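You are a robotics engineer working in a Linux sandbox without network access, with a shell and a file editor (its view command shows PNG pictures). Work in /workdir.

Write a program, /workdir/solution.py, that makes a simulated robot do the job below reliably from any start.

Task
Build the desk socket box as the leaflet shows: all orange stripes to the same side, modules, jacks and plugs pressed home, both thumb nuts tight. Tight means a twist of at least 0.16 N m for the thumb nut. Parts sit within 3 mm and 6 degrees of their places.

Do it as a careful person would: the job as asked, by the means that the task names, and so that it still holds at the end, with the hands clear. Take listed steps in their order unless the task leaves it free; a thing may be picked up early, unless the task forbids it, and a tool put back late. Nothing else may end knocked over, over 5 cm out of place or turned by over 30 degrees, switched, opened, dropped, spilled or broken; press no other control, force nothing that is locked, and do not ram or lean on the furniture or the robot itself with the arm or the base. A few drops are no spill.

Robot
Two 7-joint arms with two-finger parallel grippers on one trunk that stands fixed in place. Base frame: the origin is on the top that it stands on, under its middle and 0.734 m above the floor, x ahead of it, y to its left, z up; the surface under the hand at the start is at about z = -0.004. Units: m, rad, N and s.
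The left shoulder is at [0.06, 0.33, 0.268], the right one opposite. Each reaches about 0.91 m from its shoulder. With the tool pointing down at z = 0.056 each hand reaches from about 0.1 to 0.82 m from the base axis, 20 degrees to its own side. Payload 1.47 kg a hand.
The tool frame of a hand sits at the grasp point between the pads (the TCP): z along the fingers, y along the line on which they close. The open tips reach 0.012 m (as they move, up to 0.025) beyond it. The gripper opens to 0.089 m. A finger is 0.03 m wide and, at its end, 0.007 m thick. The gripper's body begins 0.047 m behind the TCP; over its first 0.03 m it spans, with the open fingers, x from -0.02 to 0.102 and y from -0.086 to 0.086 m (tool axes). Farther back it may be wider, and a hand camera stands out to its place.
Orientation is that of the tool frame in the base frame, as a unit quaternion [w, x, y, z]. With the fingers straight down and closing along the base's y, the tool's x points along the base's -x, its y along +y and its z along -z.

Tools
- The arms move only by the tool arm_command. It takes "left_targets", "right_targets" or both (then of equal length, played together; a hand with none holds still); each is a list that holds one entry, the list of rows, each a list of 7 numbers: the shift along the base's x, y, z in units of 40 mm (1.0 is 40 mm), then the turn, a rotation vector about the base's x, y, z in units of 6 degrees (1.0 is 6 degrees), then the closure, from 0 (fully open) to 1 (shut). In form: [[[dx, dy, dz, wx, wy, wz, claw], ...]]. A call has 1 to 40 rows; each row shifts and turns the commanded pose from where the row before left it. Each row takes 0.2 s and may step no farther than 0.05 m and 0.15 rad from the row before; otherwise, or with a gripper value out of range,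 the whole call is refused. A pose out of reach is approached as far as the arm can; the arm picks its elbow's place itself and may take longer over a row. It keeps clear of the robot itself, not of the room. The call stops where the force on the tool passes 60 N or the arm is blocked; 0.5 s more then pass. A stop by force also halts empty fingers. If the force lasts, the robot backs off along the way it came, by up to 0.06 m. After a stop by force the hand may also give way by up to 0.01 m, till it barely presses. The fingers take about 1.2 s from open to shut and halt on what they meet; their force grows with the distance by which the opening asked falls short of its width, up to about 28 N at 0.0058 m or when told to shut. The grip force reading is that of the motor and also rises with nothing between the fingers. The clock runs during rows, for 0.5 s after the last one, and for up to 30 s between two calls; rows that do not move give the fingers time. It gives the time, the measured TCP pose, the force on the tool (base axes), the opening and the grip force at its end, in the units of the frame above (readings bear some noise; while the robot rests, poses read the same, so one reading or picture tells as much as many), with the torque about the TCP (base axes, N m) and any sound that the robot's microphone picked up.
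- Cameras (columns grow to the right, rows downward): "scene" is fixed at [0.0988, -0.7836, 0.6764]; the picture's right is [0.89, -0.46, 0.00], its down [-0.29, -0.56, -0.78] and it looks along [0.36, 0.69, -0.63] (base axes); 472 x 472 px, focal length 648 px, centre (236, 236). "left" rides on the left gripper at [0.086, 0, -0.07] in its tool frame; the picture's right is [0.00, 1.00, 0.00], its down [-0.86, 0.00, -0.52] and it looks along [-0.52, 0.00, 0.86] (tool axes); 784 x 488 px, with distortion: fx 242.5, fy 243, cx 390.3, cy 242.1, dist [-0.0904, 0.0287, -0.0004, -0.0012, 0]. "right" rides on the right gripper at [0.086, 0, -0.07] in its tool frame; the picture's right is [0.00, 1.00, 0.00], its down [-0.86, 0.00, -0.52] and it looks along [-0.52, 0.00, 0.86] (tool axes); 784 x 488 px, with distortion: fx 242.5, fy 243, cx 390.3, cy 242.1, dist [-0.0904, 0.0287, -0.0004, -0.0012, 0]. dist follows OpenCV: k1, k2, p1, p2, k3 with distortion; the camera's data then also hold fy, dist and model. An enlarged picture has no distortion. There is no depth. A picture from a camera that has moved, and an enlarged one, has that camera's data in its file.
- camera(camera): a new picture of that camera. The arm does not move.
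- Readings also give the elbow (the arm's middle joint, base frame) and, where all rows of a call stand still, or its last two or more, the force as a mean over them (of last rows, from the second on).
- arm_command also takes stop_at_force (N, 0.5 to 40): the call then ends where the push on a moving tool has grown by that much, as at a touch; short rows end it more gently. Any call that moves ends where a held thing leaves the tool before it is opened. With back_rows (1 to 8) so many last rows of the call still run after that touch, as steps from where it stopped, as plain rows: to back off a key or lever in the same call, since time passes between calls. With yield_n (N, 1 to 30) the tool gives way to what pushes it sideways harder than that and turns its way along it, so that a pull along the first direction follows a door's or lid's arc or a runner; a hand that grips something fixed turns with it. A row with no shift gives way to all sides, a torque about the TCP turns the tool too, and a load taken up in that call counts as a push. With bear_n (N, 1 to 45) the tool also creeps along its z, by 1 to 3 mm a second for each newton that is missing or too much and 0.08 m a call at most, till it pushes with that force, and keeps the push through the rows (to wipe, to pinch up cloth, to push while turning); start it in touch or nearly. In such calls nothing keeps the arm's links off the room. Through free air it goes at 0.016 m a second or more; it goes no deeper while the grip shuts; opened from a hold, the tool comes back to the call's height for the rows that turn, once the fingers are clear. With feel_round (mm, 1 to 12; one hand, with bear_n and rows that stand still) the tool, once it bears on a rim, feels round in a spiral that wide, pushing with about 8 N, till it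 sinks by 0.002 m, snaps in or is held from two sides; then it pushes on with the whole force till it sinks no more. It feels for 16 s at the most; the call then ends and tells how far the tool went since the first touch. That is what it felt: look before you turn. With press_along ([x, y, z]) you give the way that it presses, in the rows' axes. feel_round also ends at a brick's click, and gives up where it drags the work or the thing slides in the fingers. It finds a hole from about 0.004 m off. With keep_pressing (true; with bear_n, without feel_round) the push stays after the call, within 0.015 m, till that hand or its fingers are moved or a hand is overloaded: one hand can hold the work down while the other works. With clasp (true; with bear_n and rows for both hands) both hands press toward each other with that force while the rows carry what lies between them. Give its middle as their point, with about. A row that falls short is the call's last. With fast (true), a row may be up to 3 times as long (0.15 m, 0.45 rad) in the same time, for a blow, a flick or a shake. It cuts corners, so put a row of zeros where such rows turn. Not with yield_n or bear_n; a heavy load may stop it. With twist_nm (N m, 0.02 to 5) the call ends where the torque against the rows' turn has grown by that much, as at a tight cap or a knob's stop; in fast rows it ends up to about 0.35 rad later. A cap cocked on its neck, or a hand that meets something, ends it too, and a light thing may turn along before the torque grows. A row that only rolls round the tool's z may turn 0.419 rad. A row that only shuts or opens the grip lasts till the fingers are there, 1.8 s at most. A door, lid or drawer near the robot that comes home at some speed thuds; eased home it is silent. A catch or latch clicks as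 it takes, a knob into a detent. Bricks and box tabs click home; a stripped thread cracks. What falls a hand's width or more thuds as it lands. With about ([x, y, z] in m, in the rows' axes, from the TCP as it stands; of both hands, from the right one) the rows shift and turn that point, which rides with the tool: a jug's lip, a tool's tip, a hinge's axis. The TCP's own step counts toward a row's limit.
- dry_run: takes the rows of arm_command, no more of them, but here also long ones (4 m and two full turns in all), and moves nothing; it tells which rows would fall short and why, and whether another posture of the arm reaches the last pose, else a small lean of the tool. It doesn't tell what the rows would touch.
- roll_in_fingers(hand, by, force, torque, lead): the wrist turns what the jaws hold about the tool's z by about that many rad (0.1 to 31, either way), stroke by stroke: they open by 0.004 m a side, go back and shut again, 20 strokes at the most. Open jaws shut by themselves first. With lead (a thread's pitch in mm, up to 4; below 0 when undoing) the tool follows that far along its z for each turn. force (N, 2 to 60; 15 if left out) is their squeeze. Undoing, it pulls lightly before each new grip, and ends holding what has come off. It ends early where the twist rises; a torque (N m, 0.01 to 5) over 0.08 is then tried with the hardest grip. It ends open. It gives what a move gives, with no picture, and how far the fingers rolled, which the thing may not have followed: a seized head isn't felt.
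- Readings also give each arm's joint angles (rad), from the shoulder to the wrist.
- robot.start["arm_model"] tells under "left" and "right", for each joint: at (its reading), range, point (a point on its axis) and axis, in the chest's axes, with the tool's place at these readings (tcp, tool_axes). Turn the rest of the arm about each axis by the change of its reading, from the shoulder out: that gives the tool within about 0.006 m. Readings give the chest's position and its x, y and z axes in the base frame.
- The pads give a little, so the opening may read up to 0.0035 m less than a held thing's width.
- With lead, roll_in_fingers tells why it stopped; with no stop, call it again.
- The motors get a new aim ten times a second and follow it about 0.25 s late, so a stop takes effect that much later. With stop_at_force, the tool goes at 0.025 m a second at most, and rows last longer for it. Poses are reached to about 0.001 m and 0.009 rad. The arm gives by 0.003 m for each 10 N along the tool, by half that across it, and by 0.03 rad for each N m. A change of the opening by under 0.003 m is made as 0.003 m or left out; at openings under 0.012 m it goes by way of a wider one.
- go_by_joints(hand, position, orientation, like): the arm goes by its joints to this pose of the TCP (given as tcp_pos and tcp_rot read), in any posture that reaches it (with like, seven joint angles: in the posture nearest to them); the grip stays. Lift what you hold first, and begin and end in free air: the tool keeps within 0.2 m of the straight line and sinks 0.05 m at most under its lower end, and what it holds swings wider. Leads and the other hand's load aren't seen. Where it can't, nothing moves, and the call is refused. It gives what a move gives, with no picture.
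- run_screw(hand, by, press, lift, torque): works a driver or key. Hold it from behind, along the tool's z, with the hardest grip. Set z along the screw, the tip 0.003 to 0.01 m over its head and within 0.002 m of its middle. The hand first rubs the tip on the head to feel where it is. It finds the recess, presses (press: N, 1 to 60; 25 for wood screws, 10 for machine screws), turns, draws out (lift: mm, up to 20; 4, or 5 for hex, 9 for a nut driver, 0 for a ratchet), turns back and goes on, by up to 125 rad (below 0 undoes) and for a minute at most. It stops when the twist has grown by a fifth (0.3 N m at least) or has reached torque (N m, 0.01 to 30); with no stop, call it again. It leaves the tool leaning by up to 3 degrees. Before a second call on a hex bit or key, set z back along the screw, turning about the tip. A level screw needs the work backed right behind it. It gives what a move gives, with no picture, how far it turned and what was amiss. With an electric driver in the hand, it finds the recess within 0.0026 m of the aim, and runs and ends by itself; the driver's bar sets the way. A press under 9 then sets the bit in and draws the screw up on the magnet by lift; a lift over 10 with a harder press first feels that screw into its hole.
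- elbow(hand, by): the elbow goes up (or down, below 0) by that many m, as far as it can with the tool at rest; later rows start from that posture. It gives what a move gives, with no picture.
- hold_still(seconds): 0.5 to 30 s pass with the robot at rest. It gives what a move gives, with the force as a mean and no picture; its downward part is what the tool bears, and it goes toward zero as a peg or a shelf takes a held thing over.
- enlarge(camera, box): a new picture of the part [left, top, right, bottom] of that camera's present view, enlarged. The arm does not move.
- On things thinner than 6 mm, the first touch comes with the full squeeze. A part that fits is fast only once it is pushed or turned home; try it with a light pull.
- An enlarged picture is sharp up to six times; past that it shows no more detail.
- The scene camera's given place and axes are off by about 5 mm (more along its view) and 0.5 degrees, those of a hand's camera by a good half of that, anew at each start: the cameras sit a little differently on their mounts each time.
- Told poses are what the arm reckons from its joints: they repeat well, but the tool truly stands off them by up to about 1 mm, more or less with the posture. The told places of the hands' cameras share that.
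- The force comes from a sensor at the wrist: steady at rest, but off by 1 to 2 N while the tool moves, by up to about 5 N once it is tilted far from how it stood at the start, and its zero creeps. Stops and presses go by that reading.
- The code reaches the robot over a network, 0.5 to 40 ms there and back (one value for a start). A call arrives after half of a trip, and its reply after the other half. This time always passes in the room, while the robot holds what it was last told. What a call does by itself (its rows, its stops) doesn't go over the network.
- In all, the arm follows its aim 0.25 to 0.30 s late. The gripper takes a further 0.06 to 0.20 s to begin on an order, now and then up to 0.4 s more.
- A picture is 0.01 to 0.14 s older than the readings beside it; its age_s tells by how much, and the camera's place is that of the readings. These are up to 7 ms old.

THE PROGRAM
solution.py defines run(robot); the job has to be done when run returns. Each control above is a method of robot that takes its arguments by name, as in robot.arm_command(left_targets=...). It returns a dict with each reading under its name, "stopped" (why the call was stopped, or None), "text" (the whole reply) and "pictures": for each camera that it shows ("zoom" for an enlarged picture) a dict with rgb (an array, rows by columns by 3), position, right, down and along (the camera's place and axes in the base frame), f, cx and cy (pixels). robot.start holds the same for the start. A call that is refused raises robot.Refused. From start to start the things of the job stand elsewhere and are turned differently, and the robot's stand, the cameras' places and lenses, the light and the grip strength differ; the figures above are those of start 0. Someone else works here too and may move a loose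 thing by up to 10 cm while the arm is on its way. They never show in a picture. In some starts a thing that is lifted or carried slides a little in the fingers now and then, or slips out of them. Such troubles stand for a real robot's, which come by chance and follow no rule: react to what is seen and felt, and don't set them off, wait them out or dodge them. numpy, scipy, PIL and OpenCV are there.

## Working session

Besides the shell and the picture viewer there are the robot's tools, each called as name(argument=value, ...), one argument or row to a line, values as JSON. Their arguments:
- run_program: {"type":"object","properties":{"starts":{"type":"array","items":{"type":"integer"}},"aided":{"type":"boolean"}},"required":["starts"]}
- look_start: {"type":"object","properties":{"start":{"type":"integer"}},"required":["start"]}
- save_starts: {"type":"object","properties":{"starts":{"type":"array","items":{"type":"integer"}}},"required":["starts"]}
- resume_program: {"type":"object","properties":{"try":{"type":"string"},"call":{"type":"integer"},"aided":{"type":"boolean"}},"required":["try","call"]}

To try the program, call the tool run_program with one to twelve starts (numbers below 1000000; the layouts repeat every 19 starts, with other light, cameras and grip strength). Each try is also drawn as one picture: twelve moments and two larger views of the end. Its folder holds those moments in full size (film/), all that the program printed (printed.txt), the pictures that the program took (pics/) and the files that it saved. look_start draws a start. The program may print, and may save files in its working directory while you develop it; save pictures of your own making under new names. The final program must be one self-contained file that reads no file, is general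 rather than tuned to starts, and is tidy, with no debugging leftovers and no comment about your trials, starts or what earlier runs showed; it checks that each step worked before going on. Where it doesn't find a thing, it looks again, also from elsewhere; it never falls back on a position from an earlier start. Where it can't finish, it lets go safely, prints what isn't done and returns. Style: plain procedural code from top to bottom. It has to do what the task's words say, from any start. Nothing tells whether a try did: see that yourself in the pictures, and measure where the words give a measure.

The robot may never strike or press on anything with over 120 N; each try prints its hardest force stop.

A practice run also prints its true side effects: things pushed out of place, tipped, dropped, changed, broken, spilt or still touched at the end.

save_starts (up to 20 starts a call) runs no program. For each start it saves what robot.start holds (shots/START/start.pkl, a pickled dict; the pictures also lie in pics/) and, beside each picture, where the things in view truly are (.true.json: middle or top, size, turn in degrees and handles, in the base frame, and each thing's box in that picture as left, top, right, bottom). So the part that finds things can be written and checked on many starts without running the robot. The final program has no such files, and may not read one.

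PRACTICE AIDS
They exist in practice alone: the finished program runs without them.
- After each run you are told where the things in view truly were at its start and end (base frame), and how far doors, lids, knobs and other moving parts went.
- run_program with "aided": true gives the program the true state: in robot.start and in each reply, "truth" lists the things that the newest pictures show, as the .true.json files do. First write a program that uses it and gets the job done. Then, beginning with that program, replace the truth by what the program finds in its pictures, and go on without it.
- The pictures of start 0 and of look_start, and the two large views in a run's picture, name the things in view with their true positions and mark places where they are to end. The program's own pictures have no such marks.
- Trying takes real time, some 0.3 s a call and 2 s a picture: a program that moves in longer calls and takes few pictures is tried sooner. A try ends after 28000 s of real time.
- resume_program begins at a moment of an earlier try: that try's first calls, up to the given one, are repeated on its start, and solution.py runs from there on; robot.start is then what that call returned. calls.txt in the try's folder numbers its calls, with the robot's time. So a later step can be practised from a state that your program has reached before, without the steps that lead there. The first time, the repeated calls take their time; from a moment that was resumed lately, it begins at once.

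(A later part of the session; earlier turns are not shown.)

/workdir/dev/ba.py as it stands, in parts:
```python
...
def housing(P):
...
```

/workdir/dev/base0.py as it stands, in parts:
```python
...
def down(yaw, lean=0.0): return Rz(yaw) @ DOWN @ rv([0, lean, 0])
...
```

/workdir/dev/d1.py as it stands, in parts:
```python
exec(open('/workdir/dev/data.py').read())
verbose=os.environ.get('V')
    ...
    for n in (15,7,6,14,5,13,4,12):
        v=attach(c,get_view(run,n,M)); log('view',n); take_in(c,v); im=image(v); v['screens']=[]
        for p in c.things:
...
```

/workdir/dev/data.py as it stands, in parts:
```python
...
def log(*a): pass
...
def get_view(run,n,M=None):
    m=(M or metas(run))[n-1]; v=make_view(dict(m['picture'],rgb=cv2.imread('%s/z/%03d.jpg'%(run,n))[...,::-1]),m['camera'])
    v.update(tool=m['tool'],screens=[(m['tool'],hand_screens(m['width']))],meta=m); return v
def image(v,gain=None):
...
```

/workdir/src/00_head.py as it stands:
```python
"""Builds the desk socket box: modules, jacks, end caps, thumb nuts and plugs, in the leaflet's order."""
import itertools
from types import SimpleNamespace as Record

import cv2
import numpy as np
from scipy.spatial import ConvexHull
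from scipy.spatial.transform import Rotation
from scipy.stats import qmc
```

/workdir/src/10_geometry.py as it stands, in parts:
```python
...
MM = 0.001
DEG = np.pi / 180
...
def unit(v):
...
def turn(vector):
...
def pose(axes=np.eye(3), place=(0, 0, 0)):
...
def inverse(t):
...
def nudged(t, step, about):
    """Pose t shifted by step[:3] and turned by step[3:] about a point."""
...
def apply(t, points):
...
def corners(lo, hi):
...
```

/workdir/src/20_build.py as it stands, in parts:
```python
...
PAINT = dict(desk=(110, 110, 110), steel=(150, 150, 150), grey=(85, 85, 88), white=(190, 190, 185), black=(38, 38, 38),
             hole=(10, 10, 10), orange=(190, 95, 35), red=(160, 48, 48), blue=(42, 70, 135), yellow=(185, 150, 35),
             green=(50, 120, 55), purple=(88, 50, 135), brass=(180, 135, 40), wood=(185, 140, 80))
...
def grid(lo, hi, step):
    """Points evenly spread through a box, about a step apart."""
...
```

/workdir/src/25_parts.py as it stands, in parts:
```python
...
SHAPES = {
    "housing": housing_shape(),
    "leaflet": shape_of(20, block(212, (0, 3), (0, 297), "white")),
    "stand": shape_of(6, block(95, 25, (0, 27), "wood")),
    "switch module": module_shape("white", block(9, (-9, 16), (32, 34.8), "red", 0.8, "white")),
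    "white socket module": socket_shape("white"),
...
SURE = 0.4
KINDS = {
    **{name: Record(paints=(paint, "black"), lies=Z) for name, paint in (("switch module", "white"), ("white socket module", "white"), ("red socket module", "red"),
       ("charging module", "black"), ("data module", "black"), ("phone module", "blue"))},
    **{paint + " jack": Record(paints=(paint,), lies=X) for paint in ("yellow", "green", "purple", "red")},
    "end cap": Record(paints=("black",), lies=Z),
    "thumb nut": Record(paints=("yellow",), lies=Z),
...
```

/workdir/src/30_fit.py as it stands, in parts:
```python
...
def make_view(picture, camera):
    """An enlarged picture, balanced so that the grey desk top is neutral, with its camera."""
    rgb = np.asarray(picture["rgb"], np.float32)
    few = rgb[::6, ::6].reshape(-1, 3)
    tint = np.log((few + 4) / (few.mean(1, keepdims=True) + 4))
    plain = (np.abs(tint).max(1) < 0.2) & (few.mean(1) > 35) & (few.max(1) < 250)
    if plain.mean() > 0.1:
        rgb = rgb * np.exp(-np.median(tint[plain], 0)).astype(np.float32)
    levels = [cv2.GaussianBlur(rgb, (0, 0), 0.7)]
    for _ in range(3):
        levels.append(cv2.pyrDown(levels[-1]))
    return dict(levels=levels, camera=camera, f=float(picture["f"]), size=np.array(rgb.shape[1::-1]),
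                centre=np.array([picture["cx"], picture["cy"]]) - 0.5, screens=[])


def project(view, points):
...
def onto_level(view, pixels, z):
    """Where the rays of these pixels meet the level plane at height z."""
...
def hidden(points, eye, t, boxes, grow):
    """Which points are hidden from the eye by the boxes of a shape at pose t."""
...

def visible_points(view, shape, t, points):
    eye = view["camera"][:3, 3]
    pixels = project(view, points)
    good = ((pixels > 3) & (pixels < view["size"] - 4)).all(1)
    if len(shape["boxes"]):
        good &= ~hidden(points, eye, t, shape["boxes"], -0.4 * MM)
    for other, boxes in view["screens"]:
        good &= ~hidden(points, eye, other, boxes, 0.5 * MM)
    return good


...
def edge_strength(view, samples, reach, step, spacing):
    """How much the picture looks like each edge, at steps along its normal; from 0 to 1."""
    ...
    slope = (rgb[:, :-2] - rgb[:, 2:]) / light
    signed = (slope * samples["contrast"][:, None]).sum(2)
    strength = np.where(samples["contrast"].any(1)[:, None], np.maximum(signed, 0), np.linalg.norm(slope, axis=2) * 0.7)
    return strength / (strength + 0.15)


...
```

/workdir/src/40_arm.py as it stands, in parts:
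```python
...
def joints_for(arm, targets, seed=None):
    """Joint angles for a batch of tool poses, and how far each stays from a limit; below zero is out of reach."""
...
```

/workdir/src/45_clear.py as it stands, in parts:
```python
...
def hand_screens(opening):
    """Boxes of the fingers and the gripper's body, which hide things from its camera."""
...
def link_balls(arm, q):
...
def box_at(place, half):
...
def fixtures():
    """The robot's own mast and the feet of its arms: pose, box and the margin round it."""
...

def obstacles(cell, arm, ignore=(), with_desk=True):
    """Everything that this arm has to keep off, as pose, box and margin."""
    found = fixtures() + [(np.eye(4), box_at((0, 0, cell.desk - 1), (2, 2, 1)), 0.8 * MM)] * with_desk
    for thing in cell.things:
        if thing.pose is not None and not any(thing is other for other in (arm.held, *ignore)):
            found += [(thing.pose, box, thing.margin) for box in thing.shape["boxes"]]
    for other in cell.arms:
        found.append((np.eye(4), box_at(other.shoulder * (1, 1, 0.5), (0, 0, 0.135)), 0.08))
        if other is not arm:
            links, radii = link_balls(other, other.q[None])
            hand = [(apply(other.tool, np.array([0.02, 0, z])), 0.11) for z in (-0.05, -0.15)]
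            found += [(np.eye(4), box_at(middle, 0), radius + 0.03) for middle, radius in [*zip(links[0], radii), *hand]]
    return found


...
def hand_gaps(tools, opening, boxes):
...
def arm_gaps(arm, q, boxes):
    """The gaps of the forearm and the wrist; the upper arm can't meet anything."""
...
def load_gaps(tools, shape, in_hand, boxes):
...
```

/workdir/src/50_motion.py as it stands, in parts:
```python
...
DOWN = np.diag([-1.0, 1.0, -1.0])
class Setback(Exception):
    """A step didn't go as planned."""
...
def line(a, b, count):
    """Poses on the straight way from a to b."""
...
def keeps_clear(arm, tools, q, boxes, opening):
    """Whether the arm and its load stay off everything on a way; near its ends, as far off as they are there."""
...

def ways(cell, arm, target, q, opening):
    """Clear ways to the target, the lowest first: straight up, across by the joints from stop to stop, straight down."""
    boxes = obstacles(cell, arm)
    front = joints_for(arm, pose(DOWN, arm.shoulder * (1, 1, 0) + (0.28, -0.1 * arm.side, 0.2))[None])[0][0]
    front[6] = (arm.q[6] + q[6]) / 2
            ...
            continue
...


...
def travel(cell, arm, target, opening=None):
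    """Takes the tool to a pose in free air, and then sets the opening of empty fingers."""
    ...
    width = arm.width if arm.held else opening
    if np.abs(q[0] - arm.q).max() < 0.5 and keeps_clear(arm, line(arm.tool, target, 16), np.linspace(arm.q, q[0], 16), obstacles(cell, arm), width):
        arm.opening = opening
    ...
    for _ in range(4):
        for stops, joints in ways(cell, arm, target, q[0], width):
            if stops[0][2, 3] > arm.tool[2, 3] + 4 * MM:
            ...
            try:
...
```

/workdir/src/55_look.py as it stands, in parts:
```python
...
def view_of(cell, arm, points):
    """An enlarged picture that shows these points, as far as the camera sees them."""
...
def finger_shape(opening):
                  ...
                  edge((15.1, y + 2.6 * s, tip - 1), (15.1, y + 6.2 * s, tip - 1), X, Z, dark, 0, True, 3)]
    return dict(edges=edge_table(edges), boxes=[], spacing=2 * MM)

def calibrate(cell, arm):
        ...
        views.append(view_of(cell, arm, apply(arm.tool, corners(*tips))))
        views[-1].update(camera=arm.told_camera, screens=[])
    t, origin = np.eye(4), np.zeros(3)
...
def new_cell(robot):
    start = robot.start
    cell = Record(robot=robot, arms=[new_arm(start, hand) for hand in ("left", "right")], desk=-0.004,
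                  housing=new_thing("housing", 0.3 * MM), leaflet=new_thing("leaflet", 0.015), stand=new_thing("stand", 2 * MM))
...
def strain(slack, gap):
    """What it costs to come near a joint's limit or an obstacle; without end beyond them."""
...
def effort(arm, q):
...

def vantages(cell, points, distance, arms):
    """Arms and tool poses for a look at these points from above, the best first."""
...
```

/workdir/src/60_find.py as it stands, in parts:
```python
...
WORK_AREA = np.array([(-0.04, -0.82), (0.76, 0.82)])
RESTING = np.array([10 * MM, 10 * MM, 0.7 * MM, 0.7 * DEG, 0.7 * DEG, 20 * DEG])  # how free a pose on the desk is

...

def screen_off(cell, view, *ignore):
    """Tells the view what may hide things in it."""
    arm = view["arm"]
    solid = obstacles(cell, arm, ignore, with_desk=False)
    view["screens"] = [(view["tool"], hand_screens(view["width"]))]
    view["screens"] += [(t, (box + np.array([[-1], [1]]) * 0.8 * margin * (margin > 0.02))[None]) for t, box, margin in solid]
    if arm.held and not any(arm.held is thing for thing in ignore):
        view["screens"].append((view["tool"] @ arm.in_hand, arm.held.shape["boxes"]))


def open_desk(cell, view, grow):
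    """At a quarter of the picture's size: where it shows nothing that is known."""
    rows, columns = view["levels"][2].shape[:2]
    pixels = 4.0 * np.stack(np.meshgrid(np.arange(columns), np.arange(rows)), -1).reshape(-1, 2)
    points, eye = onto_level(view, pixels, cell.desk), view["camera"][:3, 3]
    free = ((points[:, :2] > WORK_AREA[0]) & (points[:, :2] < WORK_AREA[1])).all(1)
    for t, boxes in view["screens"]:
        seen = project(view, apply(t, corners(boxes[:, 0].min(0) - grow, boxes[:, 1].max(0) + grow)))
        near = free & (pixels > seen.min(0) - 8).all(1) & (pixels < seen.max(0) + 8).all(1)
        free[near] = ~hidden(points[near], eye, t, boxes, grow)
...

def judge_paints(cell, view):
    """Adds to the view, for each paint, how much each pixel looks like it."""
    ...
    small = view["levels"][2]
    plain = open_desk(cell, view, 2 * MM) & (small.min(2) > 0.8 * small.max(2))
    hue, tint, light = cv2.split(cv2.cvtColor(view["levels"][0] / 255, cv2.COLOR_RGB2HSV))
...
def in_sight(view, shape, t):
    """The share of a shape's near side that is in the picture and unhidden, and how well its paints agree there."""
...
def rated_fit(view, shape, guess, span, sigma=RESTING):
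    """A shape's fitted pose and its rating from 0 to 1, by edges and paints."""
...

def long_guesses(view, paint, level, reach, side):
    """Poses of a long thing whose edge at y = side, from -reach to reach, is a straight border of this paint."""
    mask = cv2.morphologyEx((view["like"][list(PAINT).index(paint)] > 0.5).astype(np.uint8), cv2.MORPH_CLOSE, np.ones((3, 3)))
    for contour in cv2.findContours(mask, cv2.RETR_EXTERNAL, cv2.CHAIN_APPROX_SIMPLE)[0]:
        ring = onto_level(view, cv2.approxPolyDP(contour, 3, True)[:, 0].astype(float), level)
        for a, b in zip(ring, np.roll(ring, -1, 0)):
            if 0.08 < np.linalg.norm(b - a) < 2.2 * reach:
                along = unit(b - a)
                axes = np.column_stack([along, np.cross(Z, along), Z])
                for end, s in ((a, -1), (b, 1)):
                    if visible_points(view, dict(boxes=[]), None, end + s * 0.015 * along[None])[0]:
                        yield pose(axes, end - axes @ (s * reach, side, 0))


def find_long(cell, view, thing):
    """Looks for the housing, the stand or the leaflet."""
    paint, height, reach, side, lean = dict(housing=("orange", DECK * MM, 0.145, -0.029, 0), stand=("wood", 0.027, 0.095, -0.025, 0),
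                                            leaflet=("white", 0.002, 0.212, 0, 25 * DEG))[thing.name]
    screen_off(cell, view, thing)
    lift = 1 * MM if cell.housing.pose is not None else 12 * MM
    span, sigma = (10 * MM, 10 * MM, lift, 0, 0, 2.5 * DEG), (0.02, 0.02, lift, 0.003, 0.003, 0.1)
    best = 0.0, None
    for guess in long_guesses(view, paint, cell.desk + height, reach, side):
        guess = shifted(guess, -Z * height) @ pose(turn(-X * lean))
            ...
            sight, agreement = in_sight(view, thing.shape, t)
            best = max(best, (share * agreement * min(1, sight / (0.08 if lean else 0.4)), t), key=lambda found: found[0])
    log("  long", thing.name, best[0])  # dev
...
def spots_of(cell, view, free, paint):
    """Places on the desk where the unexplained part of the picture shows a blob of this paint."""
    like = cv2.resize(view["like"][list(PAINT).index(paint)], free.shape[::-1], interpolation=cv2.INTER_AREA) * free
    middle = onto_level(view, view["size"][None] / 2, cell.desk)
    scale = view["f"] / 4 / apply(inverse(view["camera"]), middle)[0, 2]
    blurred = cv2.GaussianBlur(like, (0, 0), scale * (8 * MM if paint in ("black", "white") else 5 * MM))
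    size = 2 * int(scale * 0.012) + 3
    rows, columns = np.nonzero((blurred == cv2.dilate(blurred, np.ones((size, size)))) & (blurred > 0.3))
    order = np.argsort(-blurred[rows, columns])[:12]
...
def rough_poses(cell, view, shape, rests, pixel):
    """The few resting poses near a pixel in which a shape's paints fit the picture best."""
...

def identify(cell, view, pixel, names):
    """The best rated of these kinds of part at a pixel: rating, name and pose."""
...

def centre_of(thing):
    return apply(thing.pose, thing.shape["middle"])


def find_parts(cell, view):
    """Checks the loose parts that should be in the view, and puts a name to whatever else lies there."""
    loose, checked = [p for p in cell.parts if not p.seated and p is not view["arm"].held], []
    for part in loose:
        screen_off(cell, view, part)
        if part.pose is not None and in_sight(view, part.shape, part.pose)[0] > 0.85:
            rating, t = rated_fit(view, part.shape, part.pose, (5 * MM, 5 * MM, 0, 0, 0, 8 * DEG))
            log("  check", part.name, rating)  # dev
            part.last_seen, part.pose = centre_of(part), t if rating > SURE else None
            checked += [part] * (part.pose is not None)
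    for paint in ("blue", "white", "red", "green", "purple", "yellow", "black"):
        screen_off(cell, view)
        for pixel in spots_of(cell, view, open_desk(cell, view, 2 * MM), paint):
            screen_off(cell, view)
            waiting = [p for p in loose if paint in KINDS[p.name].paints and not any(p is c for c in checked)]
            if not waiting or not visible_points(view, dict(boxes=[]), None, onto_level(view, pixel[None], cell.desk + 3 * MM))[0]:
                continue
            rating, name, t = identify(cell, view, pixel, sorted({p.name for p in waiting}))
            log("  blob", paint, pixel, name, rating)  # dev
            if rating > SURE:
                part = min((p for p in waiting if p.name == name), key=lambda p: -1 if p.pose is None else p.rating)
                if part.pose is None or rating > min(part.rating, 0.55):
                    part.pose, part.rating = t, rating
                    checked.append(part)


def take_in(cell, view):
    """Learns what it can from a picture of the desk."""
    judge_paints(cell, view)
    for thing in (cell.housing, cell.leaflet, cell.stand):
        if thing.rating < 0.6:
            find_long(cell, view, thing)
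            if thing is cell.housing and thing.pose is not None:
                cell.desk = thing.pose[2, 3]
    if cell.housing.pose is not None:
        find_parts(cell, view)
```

```bash
cd /workdir && python3 - <<'E'
import re
def sub(f,a,b,n=1):
    s=open(f).read(); assert s.count(a)>=1,(f,a); open(f,'w').write(s.replace(a,b) if n==0 else s.replace(a,b,n))
sub('src/30_fit.py','''centre=np.array([picture["cx"], picture["cy"]]) - 0.5, screens=[])''','''centre=np.array([picture["cx"], picture["cy"]]) - 0.5, screens=[], frames=np.zeros((0, 2, 2)))''')
sub('src/30_fit.py','''def visible_points(view, shape, t, points):
    eye = view["camera"][:3, 3]
    pixels = project(view, points)
    good = ((pixels > 3) & (pixels < view["size"] - 4)).all(1)
    if len(shape["boxes"]):
        good &= ~hidden(points, eye, t, shape["boxes"], -0.4 * MM)
    for other, boxes in view["screens"]:
        good &= ~hidden(points, eye, other, boxes, 0.5 * MM)
    return good
''','''def set_screens(view, screens):
    """Tells the view which boxes, each with its pose, may hide things, and notes where they are in the picture."""
    ends = np.array([apply(t, corners(box[0] - 3 * MM, box[1] + 3 * MM)) for t, box in screens])
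    ahead = apply(inverse(view["camera"]), ends)[..., 2] > 0.01
    pixels = project(view, ends)
    view.update(screens=screens, frames=np.stack([pixels.min(1), pixels.max(1)], 1))
    view["frames"][~ahead.all(1)] = (0, 0), view["size"]
    view["frames"][~ahead.any(1)] = -np.inf


def unscreened(view, points, grow=0.5 * MM):
    """Which points lie in the picture with nothing known before them."""
    pixels, frames = project(view, points), view["frames"]
    good = ((pixels > 3) & (pixels < view["size"] - 4)).all(1)
    for i in np.nonzero(((frames[:, 0] < pixels.max(0)) & (frames[:, 1] > pixels.min(0))).all(1))[0]:
        near = good & ((pixels > frames[i, 0]) & (pixels < frames[i, 1])).all(1)
        if near.any():
            good[near] = ~hidden(points[near], view["camera"][:3, 3], view["screens"][i][0], view["screens"][i][1][None], grow)
    return good


def visible_points(view, shape, t, points):
    return unscreened(view, points) & ~hidden(points, view["camera"][:3, 3], t, shape["boxes"], -0.4 * MM)
''')
sub('src/55_look.py','boxes=[], spacing=2 * MM)','boxes=np.zeros((0, 2, 3)), spacing=2 * MM)')
sub('src/55_look.py','views[-1].update(camera=arm.told_camera, screens=[])','views[-1]["camera"] = arm.told_camera')
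sub('src/45_clear.py','''def obstacles(cell, arm, ignore=(), with_desk=True):
    """Everything that this arm has to keep off, as pose, box and margin."""
    found = fixtures() + [(np.eye(4), box_at((0, 0, cell.desk - 1), (2, 2, 1)), 0.8 * MM)] * with_desk
    for thing in cell.things:
        if thing.pose is not None and not any(thing is other for other in (arm.held, *ignore)):
            found += [(thing.pose, box, thing.margin) for box in thing.shape["boxes"]]
    for other in cell.arms:
        found.append((np.eye(4), box_at(other.shoulder * (1, 1, 0.5), (0, 0, 0.135)), 0.08))
        if other is not arm:
            links, radii = link_balls(other, other.q[None])
            hand = [(apply(other.tool, np.array([0.02, 0, z])), 0.11) for z in (-0.05, -0.15)]
            found += [(np.eye(4), box_at(middle, 0), radius + 0.03) for middle, radius in [*zip(links[0], radii), *hand]]
    return found
''','''def solids(cell, *ignore):
    """What stands on the desk, as pose, box and the margin round it."""
    found = fixtures() + [(np.eye(4), box_at(arm.shoulder * (1, 1, 0.5), (0, 0, 0.135)), 0.08) for arm in cell.arms]
    for thing in cell.things:
        if thing.pose is not None and thing.name not in ignore:
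            found += [(thing.pose, box, thing.margin) for box in thing.shape["boxes"]]
    return found


def obstacles(cell, *ignore):
    """Everything that the hands have to keep off: the solids, the desk, the wall, and the room behind the leaflet."""
    behind = (pose(turn(Y * 0.45), (0.49, 0, 0)), box_at((0.1, 0, 0.13), (0.1, 0.45, 0.17)), 5 * MM)
    if cell.leaflet.pose is not None:
        behind = (cell.leaflet.pose, box_at((0, 0.07, 0.15), (0.2, 0.06, 0.14)), 0.01)
    room = [(np.eye(4), box_at(place, (1, 2, 1)), 0.8 * MM) for place in ((0, 0, cell.desk - 1), (1.745, 0, 0))]
    return solids(cell, *ignore) + room + [behind]


def arm_solids(arm):
    links, radii = link_balls(arm, arm.q[None])
    hand = [(apply(arm.tool, np.array([0.02, 0, z])), 0.11) for z in (-0.05, -0.15)]
    return [(np.eye(4), box_at(middle, 0), radius + 0.03) for middle, radius in [*zip(links[0], radii), *hand]]


def other_of(cell, arm):
    return cell.arms[cell.arms[0] is arm]
''')
sub('src/50_motion.py','''def ways(cell, arm, target, q, opening):
    """Clear ways to the target, the lowest first: straight up, across by the joints from stop to stop, straight down."""
    boxes = obstacles(cell, arm)
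''','''def ways(arm, target, q, boxes, opening):
    """Clear ways to the target, the lowest first: straight up, across by the joints from stop to stop, straight down."""
''')
sub('src/50_motion.py','''    if np.abs(q[0] - arm.q).max() < 0.5 and keeps_clear(arm, line(arm.tool, target, 16), np.linspace(arm.q, q[0], 16), obstacles(cell, arm), width):''',
'''    boxes = obstacles(cell) + arm_solids(other_of(cell, arm))
    if np.abs(q[0] - arm.q).max() < 0.5 and keeps_clear(arm, line(arm.tool, target, 16), np.linspace(arm.q, q[0], 16), boxes, width):''')
sub('src/50_motion.py','ways(cell, arm, target, q[0], width)','ways(arm, target, q[0], boxes, width)')
E
cat src/25_parts.py | tail -25 >/dev/null; grep -n "SURE" src/*.py
```

```text
src/25_parts.py:52:SURE = 0.4
src/60_find.py:180:            part.last_seen, part.pose = centre_of(part), t if rating > SURE else None
src/60_find.py:191:            if rating > SURE:
```

```bash
cd /workdir && python3 - <<'E'
def sub(f,a,b,n=1):
    s=open(f).read(); assert s.count(a)>=1,(f,a); open(f,'w').write(s.replace(a,b) if n==0 else s.replace(a,b,n))
open('src/00_head.py','w').write('''"""Builds the desk socket box: modules, jacks, end caps, thumb nuts and plugs, in the leaflet's order."""
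import itertools

import cv2
import numpy as np
from scipy.spatial import ConvexHull
from scipy.spatial.transform import Rotation
from scipy.stats import qmc


class Record:
    """A bundle of named values."""

    def __init__(self, **values):
        vars(self).update(values)
''')
sub('src/45_clear.py','thing.name not in ignore','thing not in ignore')
sub('src/25_parts.py','SURE = 0.4\n','')
s=open('src/55_look.py').read()
s=s[:s.index('def vantages')]+'''def vantages(cell, middle, distance, arms):
    """Arms and tool poses for a look at a point from above, the best first."""
    yaws, slants = np.arange(0, 360, 20) * DEG, np.array([(0, 13), (0, 30), (-25, 25), (-40, 30)]) * DEG
    axes = np.array([turn(Z * yaw) @ DOWN @ turn(Y * lean) for yaw in yaws for lean, _ in slants])
    lean, off = np.tile(slants, (len(yaws), 1)).T
    eyes = middle - distance * (np.cos(off)[:, None] * axes[:, :, 2] - np.sin(off)[:, None] * axes[:, :, 0])
    boxes, found = obstacles(cell), []
    for arm in arms:
        tools = np.array([pose(r, eye - r @ arm.camera[:3, 3]) for r, eye in zip(axes, eyes)])
        q, slack = joints_for(arm, tools)
        gap = np.minimum(hand_gaps(tools, arm.width, boxes), arm_gaps(arm, q, boxes)) - 0.012
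        cost = strain(slack, gap) + effort(arm, q) + off - lean
        found += [(c, arm, tool) for c, tool in zip(cost, tools) if np.isfinite(c)]
    return [(arm, tool) for _, arm, tool in sorted(found, key=lambda f: f[0])]


def park(cell, arm):
    """Takes an arm out of the other's way."""
    place = np.array([0.22, 0.63 * arm.side, 0.3])
    if np.linalg.norm(arm.tool[:3, 3] - place) > 0.02:
        spots = np.array([pose(turn(Z * yaw) @ DOWN, place) for yaw in np.arange(0, 360, 30) * DEG])
        q, slack = joints_for(arm, spots)
        travel(cell, arm, spots[np.argmin(strain(slack, 1) + effort(arm, q))])


def reach(cell, arm, target, opening=None):
    park(cell, other_of(cell, arm))
    travel(cell, arm, target, opening)


def go_and_look(cell, middle, distance):
    """Takes a camera over a point, by chance in one of the better ways, and gives its arm."""
    choices = vantages(cell, middle, distance, [arm for arm in cell.arms if not arm.held])[:6]
    for i in np.argsort(np.arange(len(choices)) + 6 * cell.dice.random(len(choices)))[:3]:
        try:
            reach(cell, *choices[i])
            return choices[i][0]
        except Setback as setback:
            log(setback)  # dev
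            continue
    raise Setback("found no place to look from")
'''
s=s.replace('desk=-0.004,','desk=-0.004, dice=np.random.default_rng(0),')
open('src/55_look.py','w').write(s)
s=open('src/60_find.py').read()
a=s.index('def screen_off'); b=s.index('def judge_paints')
s=s[:a]+'''def screen_off(cell, view, *ignore):
    """Tells the view what may hide things in it."""
    arm = view["arm"]
    screens = [(view["tool"], box) for box in hand_screens(view["width"])]
    screens += [(t, box + np.array([[-1], [1]]) * 0.8 * margin * (margin > 0.02)) for t, box, margin in solids(cell, *ignore)]
    if arm.held and arm.held not in ignore:
        screens += [(view["tool"] @ arm.in_hand, box) for box in arm.held.shape["boxes"]]
    set_screens(view, screens)


def open_desk(cell, view):
    """At a quarter of the picture's size: where it shows nothing that is known."""
    rows, columns = view["levels"][2].shape[:2]
    points = onto_level(view, 4.0 * np.stack(np.meshgrid(np.arange(columns), np.arange(rows)), -1).reshape(-1, 2), cell.desk)
    inside = ((points[:, :2] > WORK_AREA[0]) & (points[:, :2] < WORK_AREA[1])).all(1)
    return (inside & unscreened(view, points, 2 * MM)).reshape(rows, columns)


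'''+s[b:]
s=s.replace('open_desk(cell, view, 2 * MM)','open_desk(cell, view)')
s=s.replace('visible_points(view, dict(boxes=[]), None, end + s * 0.015 * along[None])[0]','unscreened(view, end + s * 0.015 * along[None])[0]')
s=s.replace('''RESTING = np''','''SURE = 0.5  # the least rating of a true sighting
RESTING = np''')
s=s[:s.index('def identify')]+'''def centre_of(thing):
    return apply(thing.pose, thing.shape["middle"])


def best_turned(view, names, t, span):
    """The best rated of these kinds of part, at pose t or turned on the spot: rating, name and pose."""
    found = []
    for name in names:
        shape = SHAPES[name]
        size = np.abs(t[:3, :3].T @ Z) < 0.7
        square = np.ptp((shape["hi"] - shape["lo"])[size]) < 8 * MM
        for quarters in range(0, 1 if name == "thumb nut" else 4, 1 if square else 2):
            guess = nudged(t, np.array([0, 0, 0, 0, 0, quarters * np.pi / 2]), apply(t, shape["middle"]))
            rating, fitted = rated_fit(view, shape, guess, span)
            found.append((rating, name, fitted))
    return max(found, key=lambda guess: guess[0])


def identify(cell, view, pixel, paint):
    """What lies on the desk at a pixel of this paint: rating, name and pose."""
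    best, taken = (0.0, None, None), solids(cell, *[cell.stand] * (paint == "green"))
    names = [name for name, kind in KINDS.items() if paint in kind.paints]
    for usual in (True, False):
        for name in names:
            shape = SHAPES[name]
            rests = [t for t in shape["rests"] if (t[2, :3] @ KINDS[name].lies > 0.9) == usual]
            for guess in rough_poses(cell, view, shape, rests, pixel):
                if load_gaps(np.eye(4)[None], shape, guess, taken)[0] > -8 * MM:
                    rating, t = rated_fit(view, shape, guess, (5 * MM, 5 * MM, 0, 0, 0, 10 * DEG))
                    rating *= (1 if usual else 0.85) * (load_gaps(np.eye(4)[None], shape, t, taken)[0] > -5 * MM)
                    best = max(best, (rating, name, t), key=lambda guess: guess[0])
        if best[0] > SURE + 0.1:
            break
    if best[0] > SURE - 0.15:
        best = max(best, best_turned(view, best[1:2], best[2], (2 * MM, 2 * MM, 0, 0, 0, 4 * DEG)), key=lambda guess: guess[0])
    return best


def lose(part):
    part.last_seen, part.pose, part.rating = centre_of(part), None, 0.0


def find_parts(cell, view):
    """Checks the loose parts that should be in the view, puts a name to whatever else lies there, and gives those seen."""
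    loose, seen = [part for part in cell.parts if not part.seated and part is not view["arm"].held], []
    for part in loose:
        if part.pose is not None:
            screen_off(cell, view, part)
            if in_sight(view, part.shape, part.pose)[0] > 0.8:
                rating, t = rated_fit(view, part.shape, part.pose, (5 * MM, 5 * MM, 0, 0, 0, 8 * DEG))
                log("  check", part.name, rating)  # dev
                if rating > SURE + 0.1:
                    part.pose, part.rating = t, rating
                    seen.append(part)
                else:
                    lose(part)
    for paint in ("blue", "white", "red", "green", "purple", "yellow", "black"):
        see_through = [cell.stand] * (paint == "green")
        screen_off(cell, view, *see_through)
        for pixel in spots_of(cell, view, open_desk(cell, view), paint):
            screen_off(cell, view, *see_through)
            waiting = [part for part in loose if paint in KINDS[part.name].paints and part not in seen]
            if waiting and unscreened(view, onto_level(view, pixel[None], cell.desk + 3 * MM))[0]:
                screen_off(cell, view)
                rating, name, t = identify(cell, view, pixel, paint)
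                log("  blob", paint, pixel, name, rating)  # dev
                part = min((part for part in waiting if part.name == name), key=lambda part: part.rating, default=None)
                if part and rating > np.clip(part.rating, SURE, 0.7):
                    part.pose, part.rating = t, rating
                    seen.append(part)
    return seen


def take_in(cell, view):
    """Learns what it can from a picture of the desk, and gives the loose parts that it shows."""
    judge_paints(cell, view)
    for thing in (cell.housing, cell.leaflet, cell.stand):
        if thing.rating < 0.6:
            find_long(cell, view, thing)
            if thing is cell.housing and thing.pose is not None:
                cell.desk = thing.pose[2, 3]
    return find_parts(cell, view) if cell.housing.pose is not None else []


def search(cell, wanted, looks):
    """Looks over the desk, where they most likely are, till the wanted things are found."""
    spots = grid((0.04, -0.75, 0), (0.72, 0.75, 0), 0.03) + Z * (cell.desk + 0.015)
    usual = np.exp(-(((spots[:, :2] - (0.34, -0.05)) / (0.3, 0.55)) ** 2).sum(1))
    apart = np.linalg.norm(spots[:, None] - spots, axis=2)
    unseen = np.ones(len(spots))
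    for _ in range(looks):
        missing = [thing for thing in wanted if thing.pose is None]
        if not missing:
            return
        chance = usual + sum(20 * np.exp(-((spots - thing.last_seen) ** 2).sum(1) / 0.1 ** 2) for thing in missing if thing.last_seen is not None)
        best = np.argmax(np.exp(-(apart / 0.15) ** 4) @ (chance * unseen))
        unseen[apart[best] < 0.12] *= 0.5
        log("search", [thing.name for thing in missing], spots[best])  # dev
        try:
            arm = go_and_look(cell, spots[best], 0.36)
        except Setback:
            continue
        view = view_of(cell, arm, spots[apart[best] < 0.2])
        take_in(cell, view)
        if cell.housing.pose is not None:
            screen_off(cell, view, *cell.parts)
            unseen[np.all([unscreened(view, spots + step) for step in corners((-0.02, -0.02, 0), (0.02, 0.02, 0))[::2]], 0)] *= 0.07
'''
open('src/60_find.py','w').write(s)
sub('dev/data.py',"v.update(tool=m['tool'],screens=[(m['tool'],hand_screens(m['width']))],meta=m); return v","v.update(tool=m['tool'],meta=m); set_screens(v,[(m['tool'],b) for b in hand_screens(m['width'])]); return v")
sub('dev/d1.py',"v['screens']=[]","v['frames']=v['frames'][:0]")
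E
(python3 dev/d1.py 0 3 5 > /tmp/a.txt 2>&1 &  python3 dev/d1.py 10 11 14; wait; cat /tmp/a.txt)
```

```text
10 65s desk -5.4 -0.005 0.87 0.64 0.98 0.76 0.91 0.66 0.73 0.83 0.88 0.68 0.78 0.85 0.65 0.89 end cap MISSING 0.67 [thumb nut 0.72 ?thumb nut 92mm 0deg] 0.95 0.97 [stick light 0.64 ?stick light 11mm 0deg]
11 86s desk -2.4 -0.002 0.85 0.75 0.99 0.87 0.73 0.88 0.87 0.78 0.79 0.77 green jack MISSING 0.55 0.70 0.87 0.96 [thumb nut 0.53 ?end cap 93mm 0deg] [thumb nut 0.63 ?stick light 160mm 0deg] 0.79 0.96 stick light MISSING
14 53s desk -8.7 -0.007 0.94 0.80 0.87 switch module MISSING 0.87 0.80 [charging module 0.81 ?charging module 3mm 0deg] 0.73 0.88 0.79 0.77 0.79 0.70 1.00 0.93 [thumb nut 0.70 ?network jack 83mm 0deg] [thumb nut 0.75 ?tablet charger 85mm 0deg] 0.89 0.85 stick light MISSING
0 70s desk -3.0 -0.004 0.85 0.67 0.87 0.78 0.81 0.83 0.86 0.83 0.92 0.89 0.80 0.72 0.69 0.90 0.98 0.65 0.68 0.75 0.84 stick light MISSING
3 77s desk -4.3 -0.006 0.87 0.85 0.88 0.85 0.82 0.92 0.93 0.77 0.84 0.84 0.73 0.79 0.64 0.92 0.93 [thumb nut 0.61 ?stick light 81mm 0deg] [thumb nut 0.61 ?phone module 129mm 0deg] 0.92 0.93 stick light MISSING
5 73s desk -6.2 -0.004 0.89 0.62 0.71 0.87 [white socket module 0.92 ?socket module 3mm 1deg] [red socket module 0.94 ?socket module 4mm 1deg] [charging module 0.80 ?charging module 6mm 1deg] [data module 0.89 ?data module 5mm 0deg] [phone module 0.77 ?phone module 4mm 1deg] 0.76 [green jack 0.69 ?network jack 3mm 0deg] [purple jack 0.62 ?network jack 5mm 0deg] [red jack 0.85 ?network jack 3mm 0deg] [end cap 1.00 ?end cap 4mm 1deg] end cap MISSING [thumb nut 0.65 ?network jack 76mm 0deg] [thumb nut 0.65 ?network jack 99mm 0deg] 0.88 [adaptor 0.66 ?power adaptor 4mm 0deg] stick light MISSING
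```

```bash
cd /workdir && V=1 python3 -m cProfile -s tottime dev/d1.py 11 2>&1 | head -190 | cut -c1-150 | awk '{printf "%s; ", $0} /view|function/ {print ""}' | cut -c1-2500
```

```text
view 15; 
  long housing 0.85;   long leaflet 0.41;   long stand 0.0;   blob blue [604. 448.] phone module 0.72;   blob white [660. 356.] white socket module 0.82;   blob white [456. 356.] switch module 0.74;   blob white [532. 352.] None 0.0;   blob white [448. 412.] None 0.0;   blob white [568. 300.] None 0.0;   blob white [716.  80.] None 0.0;   blob white [712. 232.] None 0.0;   blob white [732. 200.] None 0.0;   blob white [764. 128.] None 0.0;   blob white [760. 232.] None 0.0;   blob green [676. 184.] green jack 0.66;   blob purple [572. 356.] purple jack 0.59;   blob yellow [404.  84.] yellow jack 0.83;   blob yellow [416. 240.] thumb nut 0.85;   blob black [468. 128.] adaptor 0.34;   blob black [472. 108.] end cap 0.45;   blob black [304. 428.] charging module 0.85;   blob black [284. 484.] adaptor 0.14;   blob black [692. 320.] None 0.0;   blob black [380. 324.] data module 0.85;   blob black [580. 436.] phone module 0.21;   blob black [452.  12.] adaptor 0.19;   blob black [624. 376.] data module 0.13;   blob black [688. 384.] None 0.0;   blob black [168. 440.] None 0.0;   blob black [760. 288.] None 0.0; view 7; 
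  long leaflet 0.75;   long stand 0.0;   check switch module 0.82;   check charging module 0.77;   check data module 0.85;   check yellow jack 0.88;   check thumb nut 0.88;   blob white [428. 408.] charger 0.17;   blob white [432. 460.] charger 0.13;   blob white [128. 424.] None 0.0;   blob white [344. 464.] charger 0.11;   blob white [340. 412.] charger 0.29;   blob white [440. 348.] charger 0.49;   blob white [140. 368.] charger 0.34;   blob white [208. 424.] charger 0.17;   blob white [148. 468.] charger 0.26;   blob white [120. 468.] charger 0.1;   blob white [260. 372.] charger 0.28;   blob white [664. 100.] None 0.0;   blob red [684. 352.] red socket module 0.87;   blob red [320. 368.] None 0.0;   blob yellow [ 52. 384.] thumb nut 0.64;   blob black [252. 220.] end cap 0.44;   blob black [160. 260.] end cap 0.4;   blob black [232. 392.] switch module 0.2;   blob black [448. 220.] data module 0.15;   blob black [424. 168.] adaptor 0.43;   blob black [320. 388.] data module 0.26;   blob black [496. 460.] data module 0.13;   blob black [644. 356.] None 0.0;   blob black [132. 204.] end cap 0.21;   blob black [552. 340.] None 0.0;   blob black [140. 392.] None 0.0;   blob black [ 56. 276.] None 0.0; view 6; 
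  long stand 0.0;   check switch module 0.84;   check white socket module 0.84;   check data module 0.85;   check phone module 0.79;   check yellow jack 0.64;   check green jack 0.64;   check purple jack 0.45;   check thumb nut 0.65;   blob white [320. 472.] charger 0.27;   blob white [116. 480.] charger 0.24;   blob white [148. 480.] charger 0.23;   blob white [588. 264.] None 0.0;   blob white [444. 268.] None 0.0;   blob white [456. 300.] None 0.0;   blob white [624. 236.] None 0.0;   blob white [564. 348.] None 0.0;   blob white [692. 188.] None 0.0;   blob white [60. 24.] None 0.0;   blob white [600. 364.] None 0.0;   blob white [544. 224.] None 0.0;   blob purple [300. 236.] purple jack 0.68;   blob yellow [ 12. 428.] None 0.0;   blob black [752. 324.] adaptor 0.37;   blob black [168. 400.] end cap 0.98;   blob black [ 96. 416.] charging module 0.54;   blob black [680. 344.] data module 0.3;   blob black [240.  76.] None 0.0;   blob black [296. 120.] white socket module 0.29;   blob black [744. 260.] data module 0.14;   blob black [768. 204.] data module 0.1;   blob black [280. 168.] end cap 0.23;   blob black [380. 124.] phone module 0.33;   blob black [456. 116.] None 0.0;   blob black [424. 156.] phone module 0.29; view 14; 
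  long stand 0.0;   check switch module 0.87;   check white socket module 0.73;   check data module 0.85;   check yellow jack 0.82;   check green jack 0.51;   check purple jack 0.49;   check end cap 0.92;   check thumb nut 0.67;   blob white [ 32. 156.] charger 0.27;   blob white [40.  8.] white socket module 0.05;   blob white [24. 36.] switch module 0.04;   blob white [ 8. 52.] charger 0.12;   blob white [28. 56.] charger 0.21;   blob white [716.  72.] None 0.0;   blob white [760. 164.] None 0.0;   blob white [304. 348.] None 0.0;   blob white [256. 372.] None 0.0;   blob white [552. 376.] None 0.0;   blob white [156. 380.] None 0.0;   blob white [420. 360.] None 0.0;   blob red [528. 208.] red jack 0.78;   blob red [48. 32.] None 0.0;   blob red [20. 44.] red socket module 0.04;   blob red [16. 72.] None 0.0;   blob green [404. 320.] green jack 0.54;   blob purple [284. 396.] purple jack 0.55;   blob black [324.  24.] adaptor 0.23;   blob black [300. 108.] None 0.0;   blob black [12. 12.] data module 0.11;   blob black [380. 428.] None 0.0;   blob black [288. 180.] None 0.0;   blob black [384.  52.] end cap 0.28;   blob black [68. 12.] adaptor 0.06;   blob black [120. 248.] None 0.0;   blob black [336. 468.] data module 0.04;   blob black [300. 464.] end cap 0.2;   blob black [320. 424.] None 0.0; view 5; 
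  long stand 0.0;   check red socket module 0.88;   check charging module 0.87;   check data module 0.78;   blob white [120. 136.] charger 0.47;   blob white [ 20. 124.] charger 0.1;   blob white [ 16. 228.] charger 0.04;   blob white [648. 116.] None 0.0;   blob white [608. 116.] None 0.0;   blob white [760.  72.] None 0.0;   blob white [552. 260.] None 0.0;   blob white [496. 236.] None 0.0;   blob white [464.  80.] None 0.0;   blob white [612. 192.] None 0.0;   blob white [548. 200.] None 0.0;   blob white [556. 232.] None 0.0;   blob red [ 72. 140.] None 0.0;   blob red [20. 96.] None 0.0;   blob black [ 48. 292.] adaptor 0.4;   blob black [156. 284.] adaptor 0.2;   blob black [584. 416.] end cap 0.32;   blob black [600. 432.] adaptor 0.34;   blob black [128. 324.] end cap 0.27;   blob black [172. 184.] data module 0.4;   blob black [504. 388.] adaptor 0.34;   blob black [228. 100.] None 0.0;   blob black [240.  12.] None 0.0;   blob black [248.  40.] data module 0.02;   blob black [688. 292.] data module 0.11;   blob black [732. 252.] data module 0.1; view 13; 
  long stand 0.99;   check yellow jack 0.74;   check green jack 0.43;   check red jack 0.78;   check end cap 0.87;   check thumb nut 0.52;   check thumb nut 0.75;   blob white [256. 384.] charger 0.3;   blob white [256. 412.] charger 0.29;   blob white [264. 336.] charger 0.42;   blob white [312. 284.] charger 0.32;   blob white [576. 124.] charger 0.85;   blob white [308. 388.] charger 0.43;   blob white [312. 348.] charger 0.42;   blob white [156. 444.] charger 0.21;   blob white [176. 412.] charger 0.28;   blob white [316. 476.] charger 0.29; 
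```

View /workdir/v/a.png

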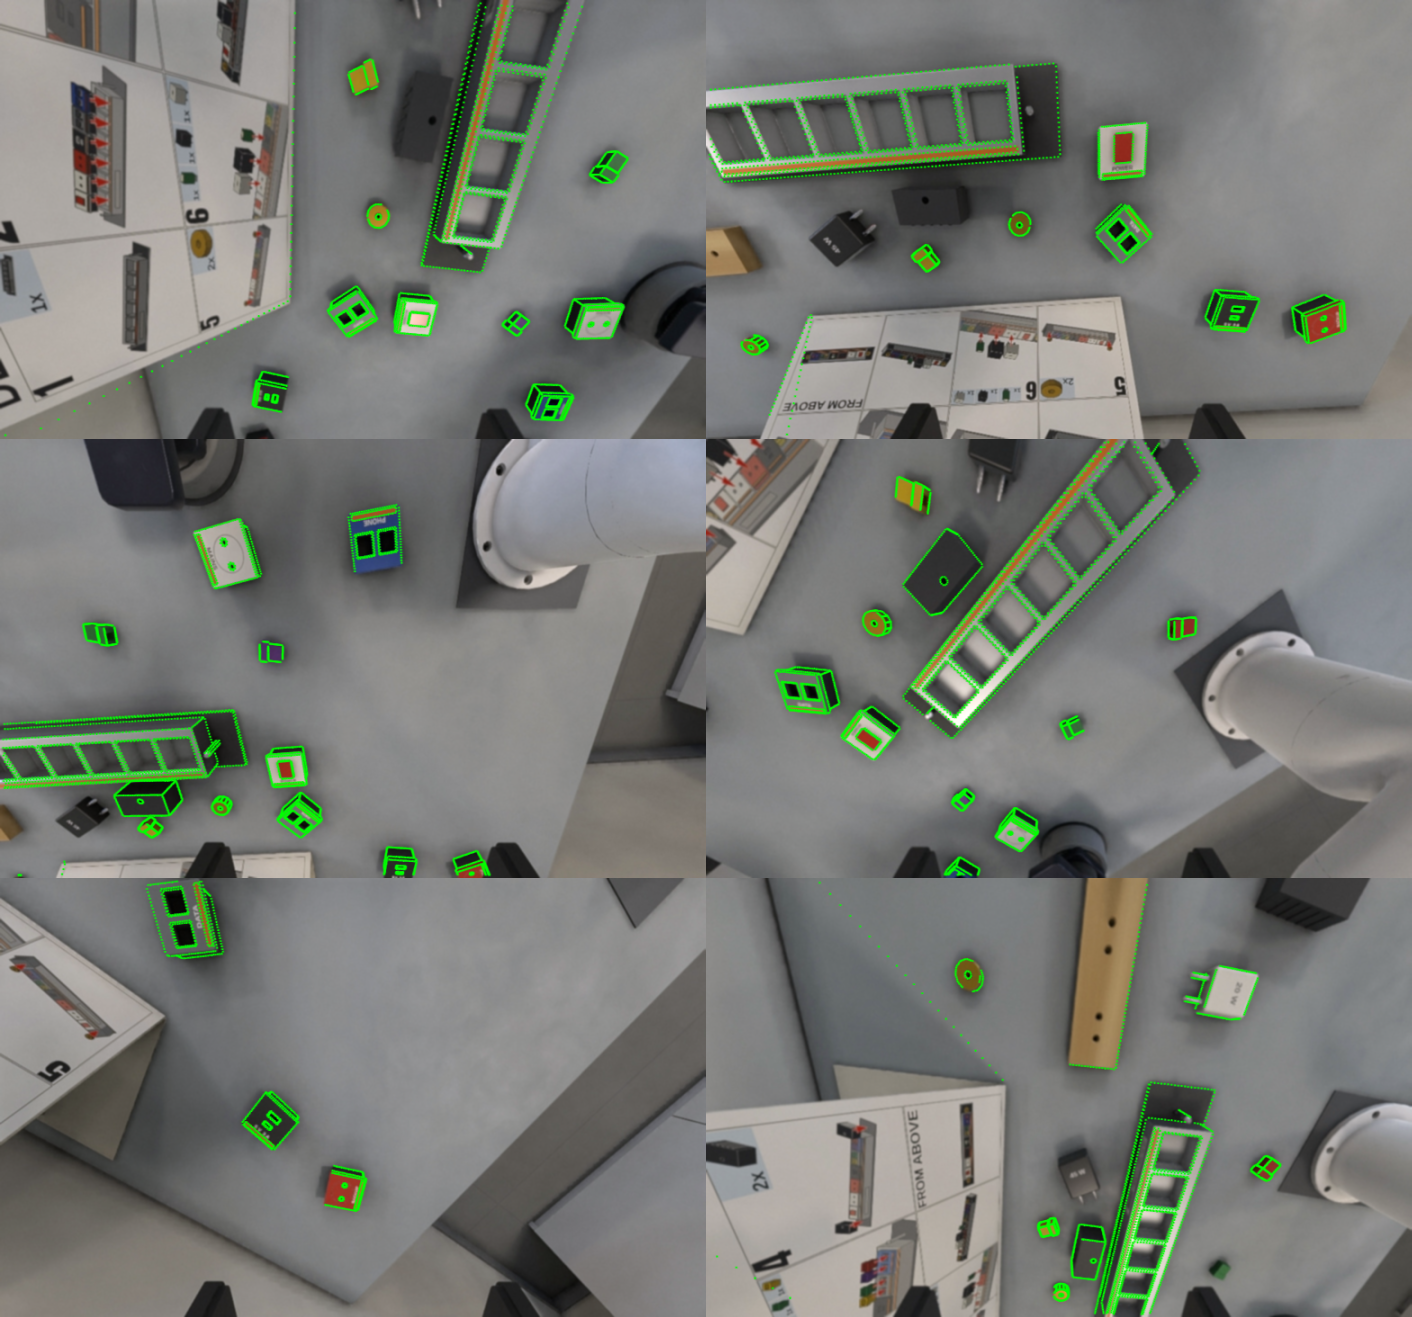

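```bash
cd /workdir && cat > dev/ed.py <<'E'
def sub(f,a,b,n=1):
    f=f if '/' in f else [x for x in __import__('glob').glob('/workdir/src/%s*.py'%f)][0]
    s=open(f).read(); assert s.count(a)>=1,(f,a); open(f,'w').write(s.replace(a,b) if n==0 else s.replace(a,b,n))
def redef(f,name,text):
    """replace top-level function `name` by text"""
    import re
    f=f if '/' in f else [x for x in __import__('glob').glob('/workdir/src/%s*.py'%f)][0]
    s=open(f).read(); m=re.search(r'^def %s\(.*?(?=^\S|\Z)'%name,s,re.S|re.M); assert m,(f,name)
    open(f,'w').write(s[:m.start()]+(text.strip('\n')+'\n\n\n' if text.strip() else '')+s[m.end():])
E
python3 - <<'E'
exec(open('/workdir/dev/ed.py').read())
sub('30','''    signed = (slope * samples["contrast"][:, None]).sum(2)
    strength = np.where(samples["contrast"].any(1)[:, None], np.maximum(signed, 0), np.linalg.norm(slope, axis=2) * 0.7)
''','''    signed, size = np.maximum((slope * samples["contrast"][:, None]).sum(2), 0), 0.7 * np.linalg.norm(slope, axis=2)
    strength = np.where(samples["contrast"].any(1)[:, None], np.sqrt(signed * np.maximum(signed, np.minimum(size, 4 * signed))), size)
''')
redef('60','long_guesses','''
def long_guesses(view, paint, level, reach, side):
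    """Poses of a long thing whose edge at y = side, from -reach to reach, borders a patch of this paint; with that patch."""
    mask = cv2.morphologyEx((view["like"][list(PAINT).index(paint)] > 0.5).astype(np.uint8), cv2.MORPH_CLOSE, np.ones((5, 5)))
    for contour in cv2.findContours(mask, cv2.RETR_EXTERNAL, cv2.CHAIN_APPROX_SIMPLE)[0]:
        ring = onto_level(view, cv2.approxPolyDP(contour, 3, True)[:, 0].astype(float), level)
        for a, b in zip(ring, np.roll(ring, -1, 0)):
            if 0.08 < np.linalg.norm(b - a) < 2.2 * reach:
                along = unit(b - a)
                axes = np.column_stack([along, np.cross(Z, along), Z])
                for end, s in ((a, -1), (b, 1)):
                    if unscreened(view, end + s * 0.015 * along[None])[0]:
                        yield pose(axes, end - axes @ (s * reach, side, 0)), contour


def covered(view, shape, t, contour):
    """The share of a patch of the picture that a shape would cover."""
    patch = cv2.drawContours(np.zeros(view["size"][::-1], np.uint8), [contour], 0, 1, -1)
    pixels = np.argwhere(patch)[::1 + int(patch.sum()) // 500, ::-1].astype(float)
    return hidden(onto_level(view, pixels, t[2, 3] - 0.01), view["camera"][:3, 3], t, shape["boxes"], 3 * MM).mean()
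''')
sub('60','''    for guess in long_guesses(view, paint, cell.desk + height, reach, side):''','''    for guess, contour in long_guesses(view, paint, cell.desk + height, reach, side):''')
sub('60','''            best = max(best, (share * agreement * min(1, sight / (0.08 if lean else 0.4)), t), key=lambda found: found[0])''',
'''            rating = share * agreement * min(1, sight / (0.15 if lean else 0.4)) * covered(view, thing.shape, t, contour)
            best = max(best, (rating, t), key=lambda found: found[0])''')
sub('60','''    like = cv2.resize(view["like"][list(PAINT).index(paint)], free.shape[::-1], interpolation=cv2.INTER_AREA) * free
''','''    like = cv2.resize(view["like"][list(PAINT).index(paint)], free.shape[::-1], interpolation=cv2.INTER_AREA) * free
''')
sub('60','''    blurred = cv2.GaussianBlur(like, (0, 0), scale * (8 * MM if paint in ("black", "white") else 5 * MM))
''','''    if paint in ("black", "white"):
        like -= cv2.morphologyEx(like, cv2.MORPH_OPEN, np.ones((2 * int(scale * 0.04) + 1,) * 2))
    blurred = cv2.GaussianBlur(like, (0, 0), scale * (8 * MM if paint in ("black", "white") else 5 * MM))
''')
sub('60','(blurred > 0.3))','(blurred > 0.4))')
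E
(python3 dev/d1.py 0 3 5 > /tmp/a.txt 2>&1 &  V=1 python3 dev/d1.py 10 14 11 > /tmp/b.txt; wait; cat /tmp/a.txt; grep -E "^[0-9]" /tmp/b.txt; grep -c blob /tmp/b.txt; grep -E "long leaf" /tmp/b.txt | tr '\n' ' '; grep green /tmp/b.txt | tr '\n' ' ')
```

```text
0 61s desk -3.0 -0.004 0.85 0.67 0.89 0.78 0.83 0.83 0.86 0.83 0.92 0.88 0.81 0.68 [red jack 0.70 ?network jack 3mm 0deg] 0.90 0.98 0.66 0.70 0.75 0.84 stick light MISSING
3 51s desk -4.3 -0.006 0.87 0.63 0.86 0.86 0.82 0.92 0.93 0.77 0.88 0.85 0.82 0.77 0.78 0.92 0.93 [thumb nut 0.61 ?stick light 81mm 0deg] [thumb nut 0.61 ?phone module 129mm 0deg] 0.92 0.93 stick light MISSING
5 57s desk -6.2 -0.004 0.89 0.60 0.85 0.89 [white socket module 0.92 ?socket module 3mm 0deg] [red socket module 0.95 ?socket module 4mm 0deg] [charging module 0.80 ?charging module 6mm 1deg] [data module 0.88 ?data module 5mm 0deg] [phone module 0.78 ?phone module 4mm 1deg] 0.76 [green jack 0.81 ?network jack 3mm 0deg] [purple jack 0.71 ?network jack 5mm 0deg] [red jack 0.85 ?network jack 3mm 0deg] [end cap 1.00 ?end cap 4mm 1deg] [end cap 0.95 ?end cap 3mm 0deg] [thumb nut 0.66 ?network jack 76mm 0deg] [thumb nut 0.65 ?network jack 99mm 0deg] 0.89 [adaptor 0.66 ?power adaptor 4mm 0deg] stick light MISSING
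10 49s desk -5.4 -0.005 0.87 0.66 0.98 0.76 0.92 0.65 0.73 0.83 0.88 0.73 0.82 0.86 0.64 0.89 end cap MISSING 0.67 [thumb nut 0.71 ?thumb nut 92mm 0deg] 0.95 0.97 [stick light 0.65 ?stick light 11mm 0deg]
14 39s desk -8.7 -0.007 0.94 0.67 0.87 switch module MISSING 0.87 0.82 [charging module 0.82 ?charging module 3mm 0deg] 0.72 0.88 0.79 0.79 0.79 0.76 1.00 0.93 [thumb nut 0.71 ?network jack 83mm 0deg] [thumb nut 0.75 ?tablet charger 85mm 0deg] 0.89 0.85 stick light MISSING
11 61s desk -2.4 -0.002 0.85 0.66 0.99 0.87 0.69 0.87 0.87 0.78 0.78 0.78 0.63 0.71 0.73 0.84 0.96 [thumb nut 0.51 ?end cap 93mm 0deg] [thumb nut 0.64 ?stick light 160mm 0deg] 0.80 0.91 stick light MISSING
302
  long leaflet 0.44   long leaflet 0.59   long leaflet 0.0   long leaflet 0.0   long leaflet 0.2   long leaflet 0.66   long leaflet 0.4   long leaflet 0.55   long leaflet 0.6   long leaflet 0.67   long leaflet 0.41   long leaflet 0.55   long leaflet 0.66   blob green [624.  52.] green jack 0.85   check green jack 0.73   check green jack 0.82   blob green [396. 396.] stick light 0.65   blob green [412. 436.] green jack 0.76   blob green [  8. 316.] stick light 0.34   check green jack 0.79   blob green [216. 372.] None 0.0   blob green [676. 184.] green jack 0.69   check green jack 0.83   check green jack 0.71   check green jack 0.54   blob green [568. 432.] green jack 0.63   blob green [428. 396.] None 0.0 
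```

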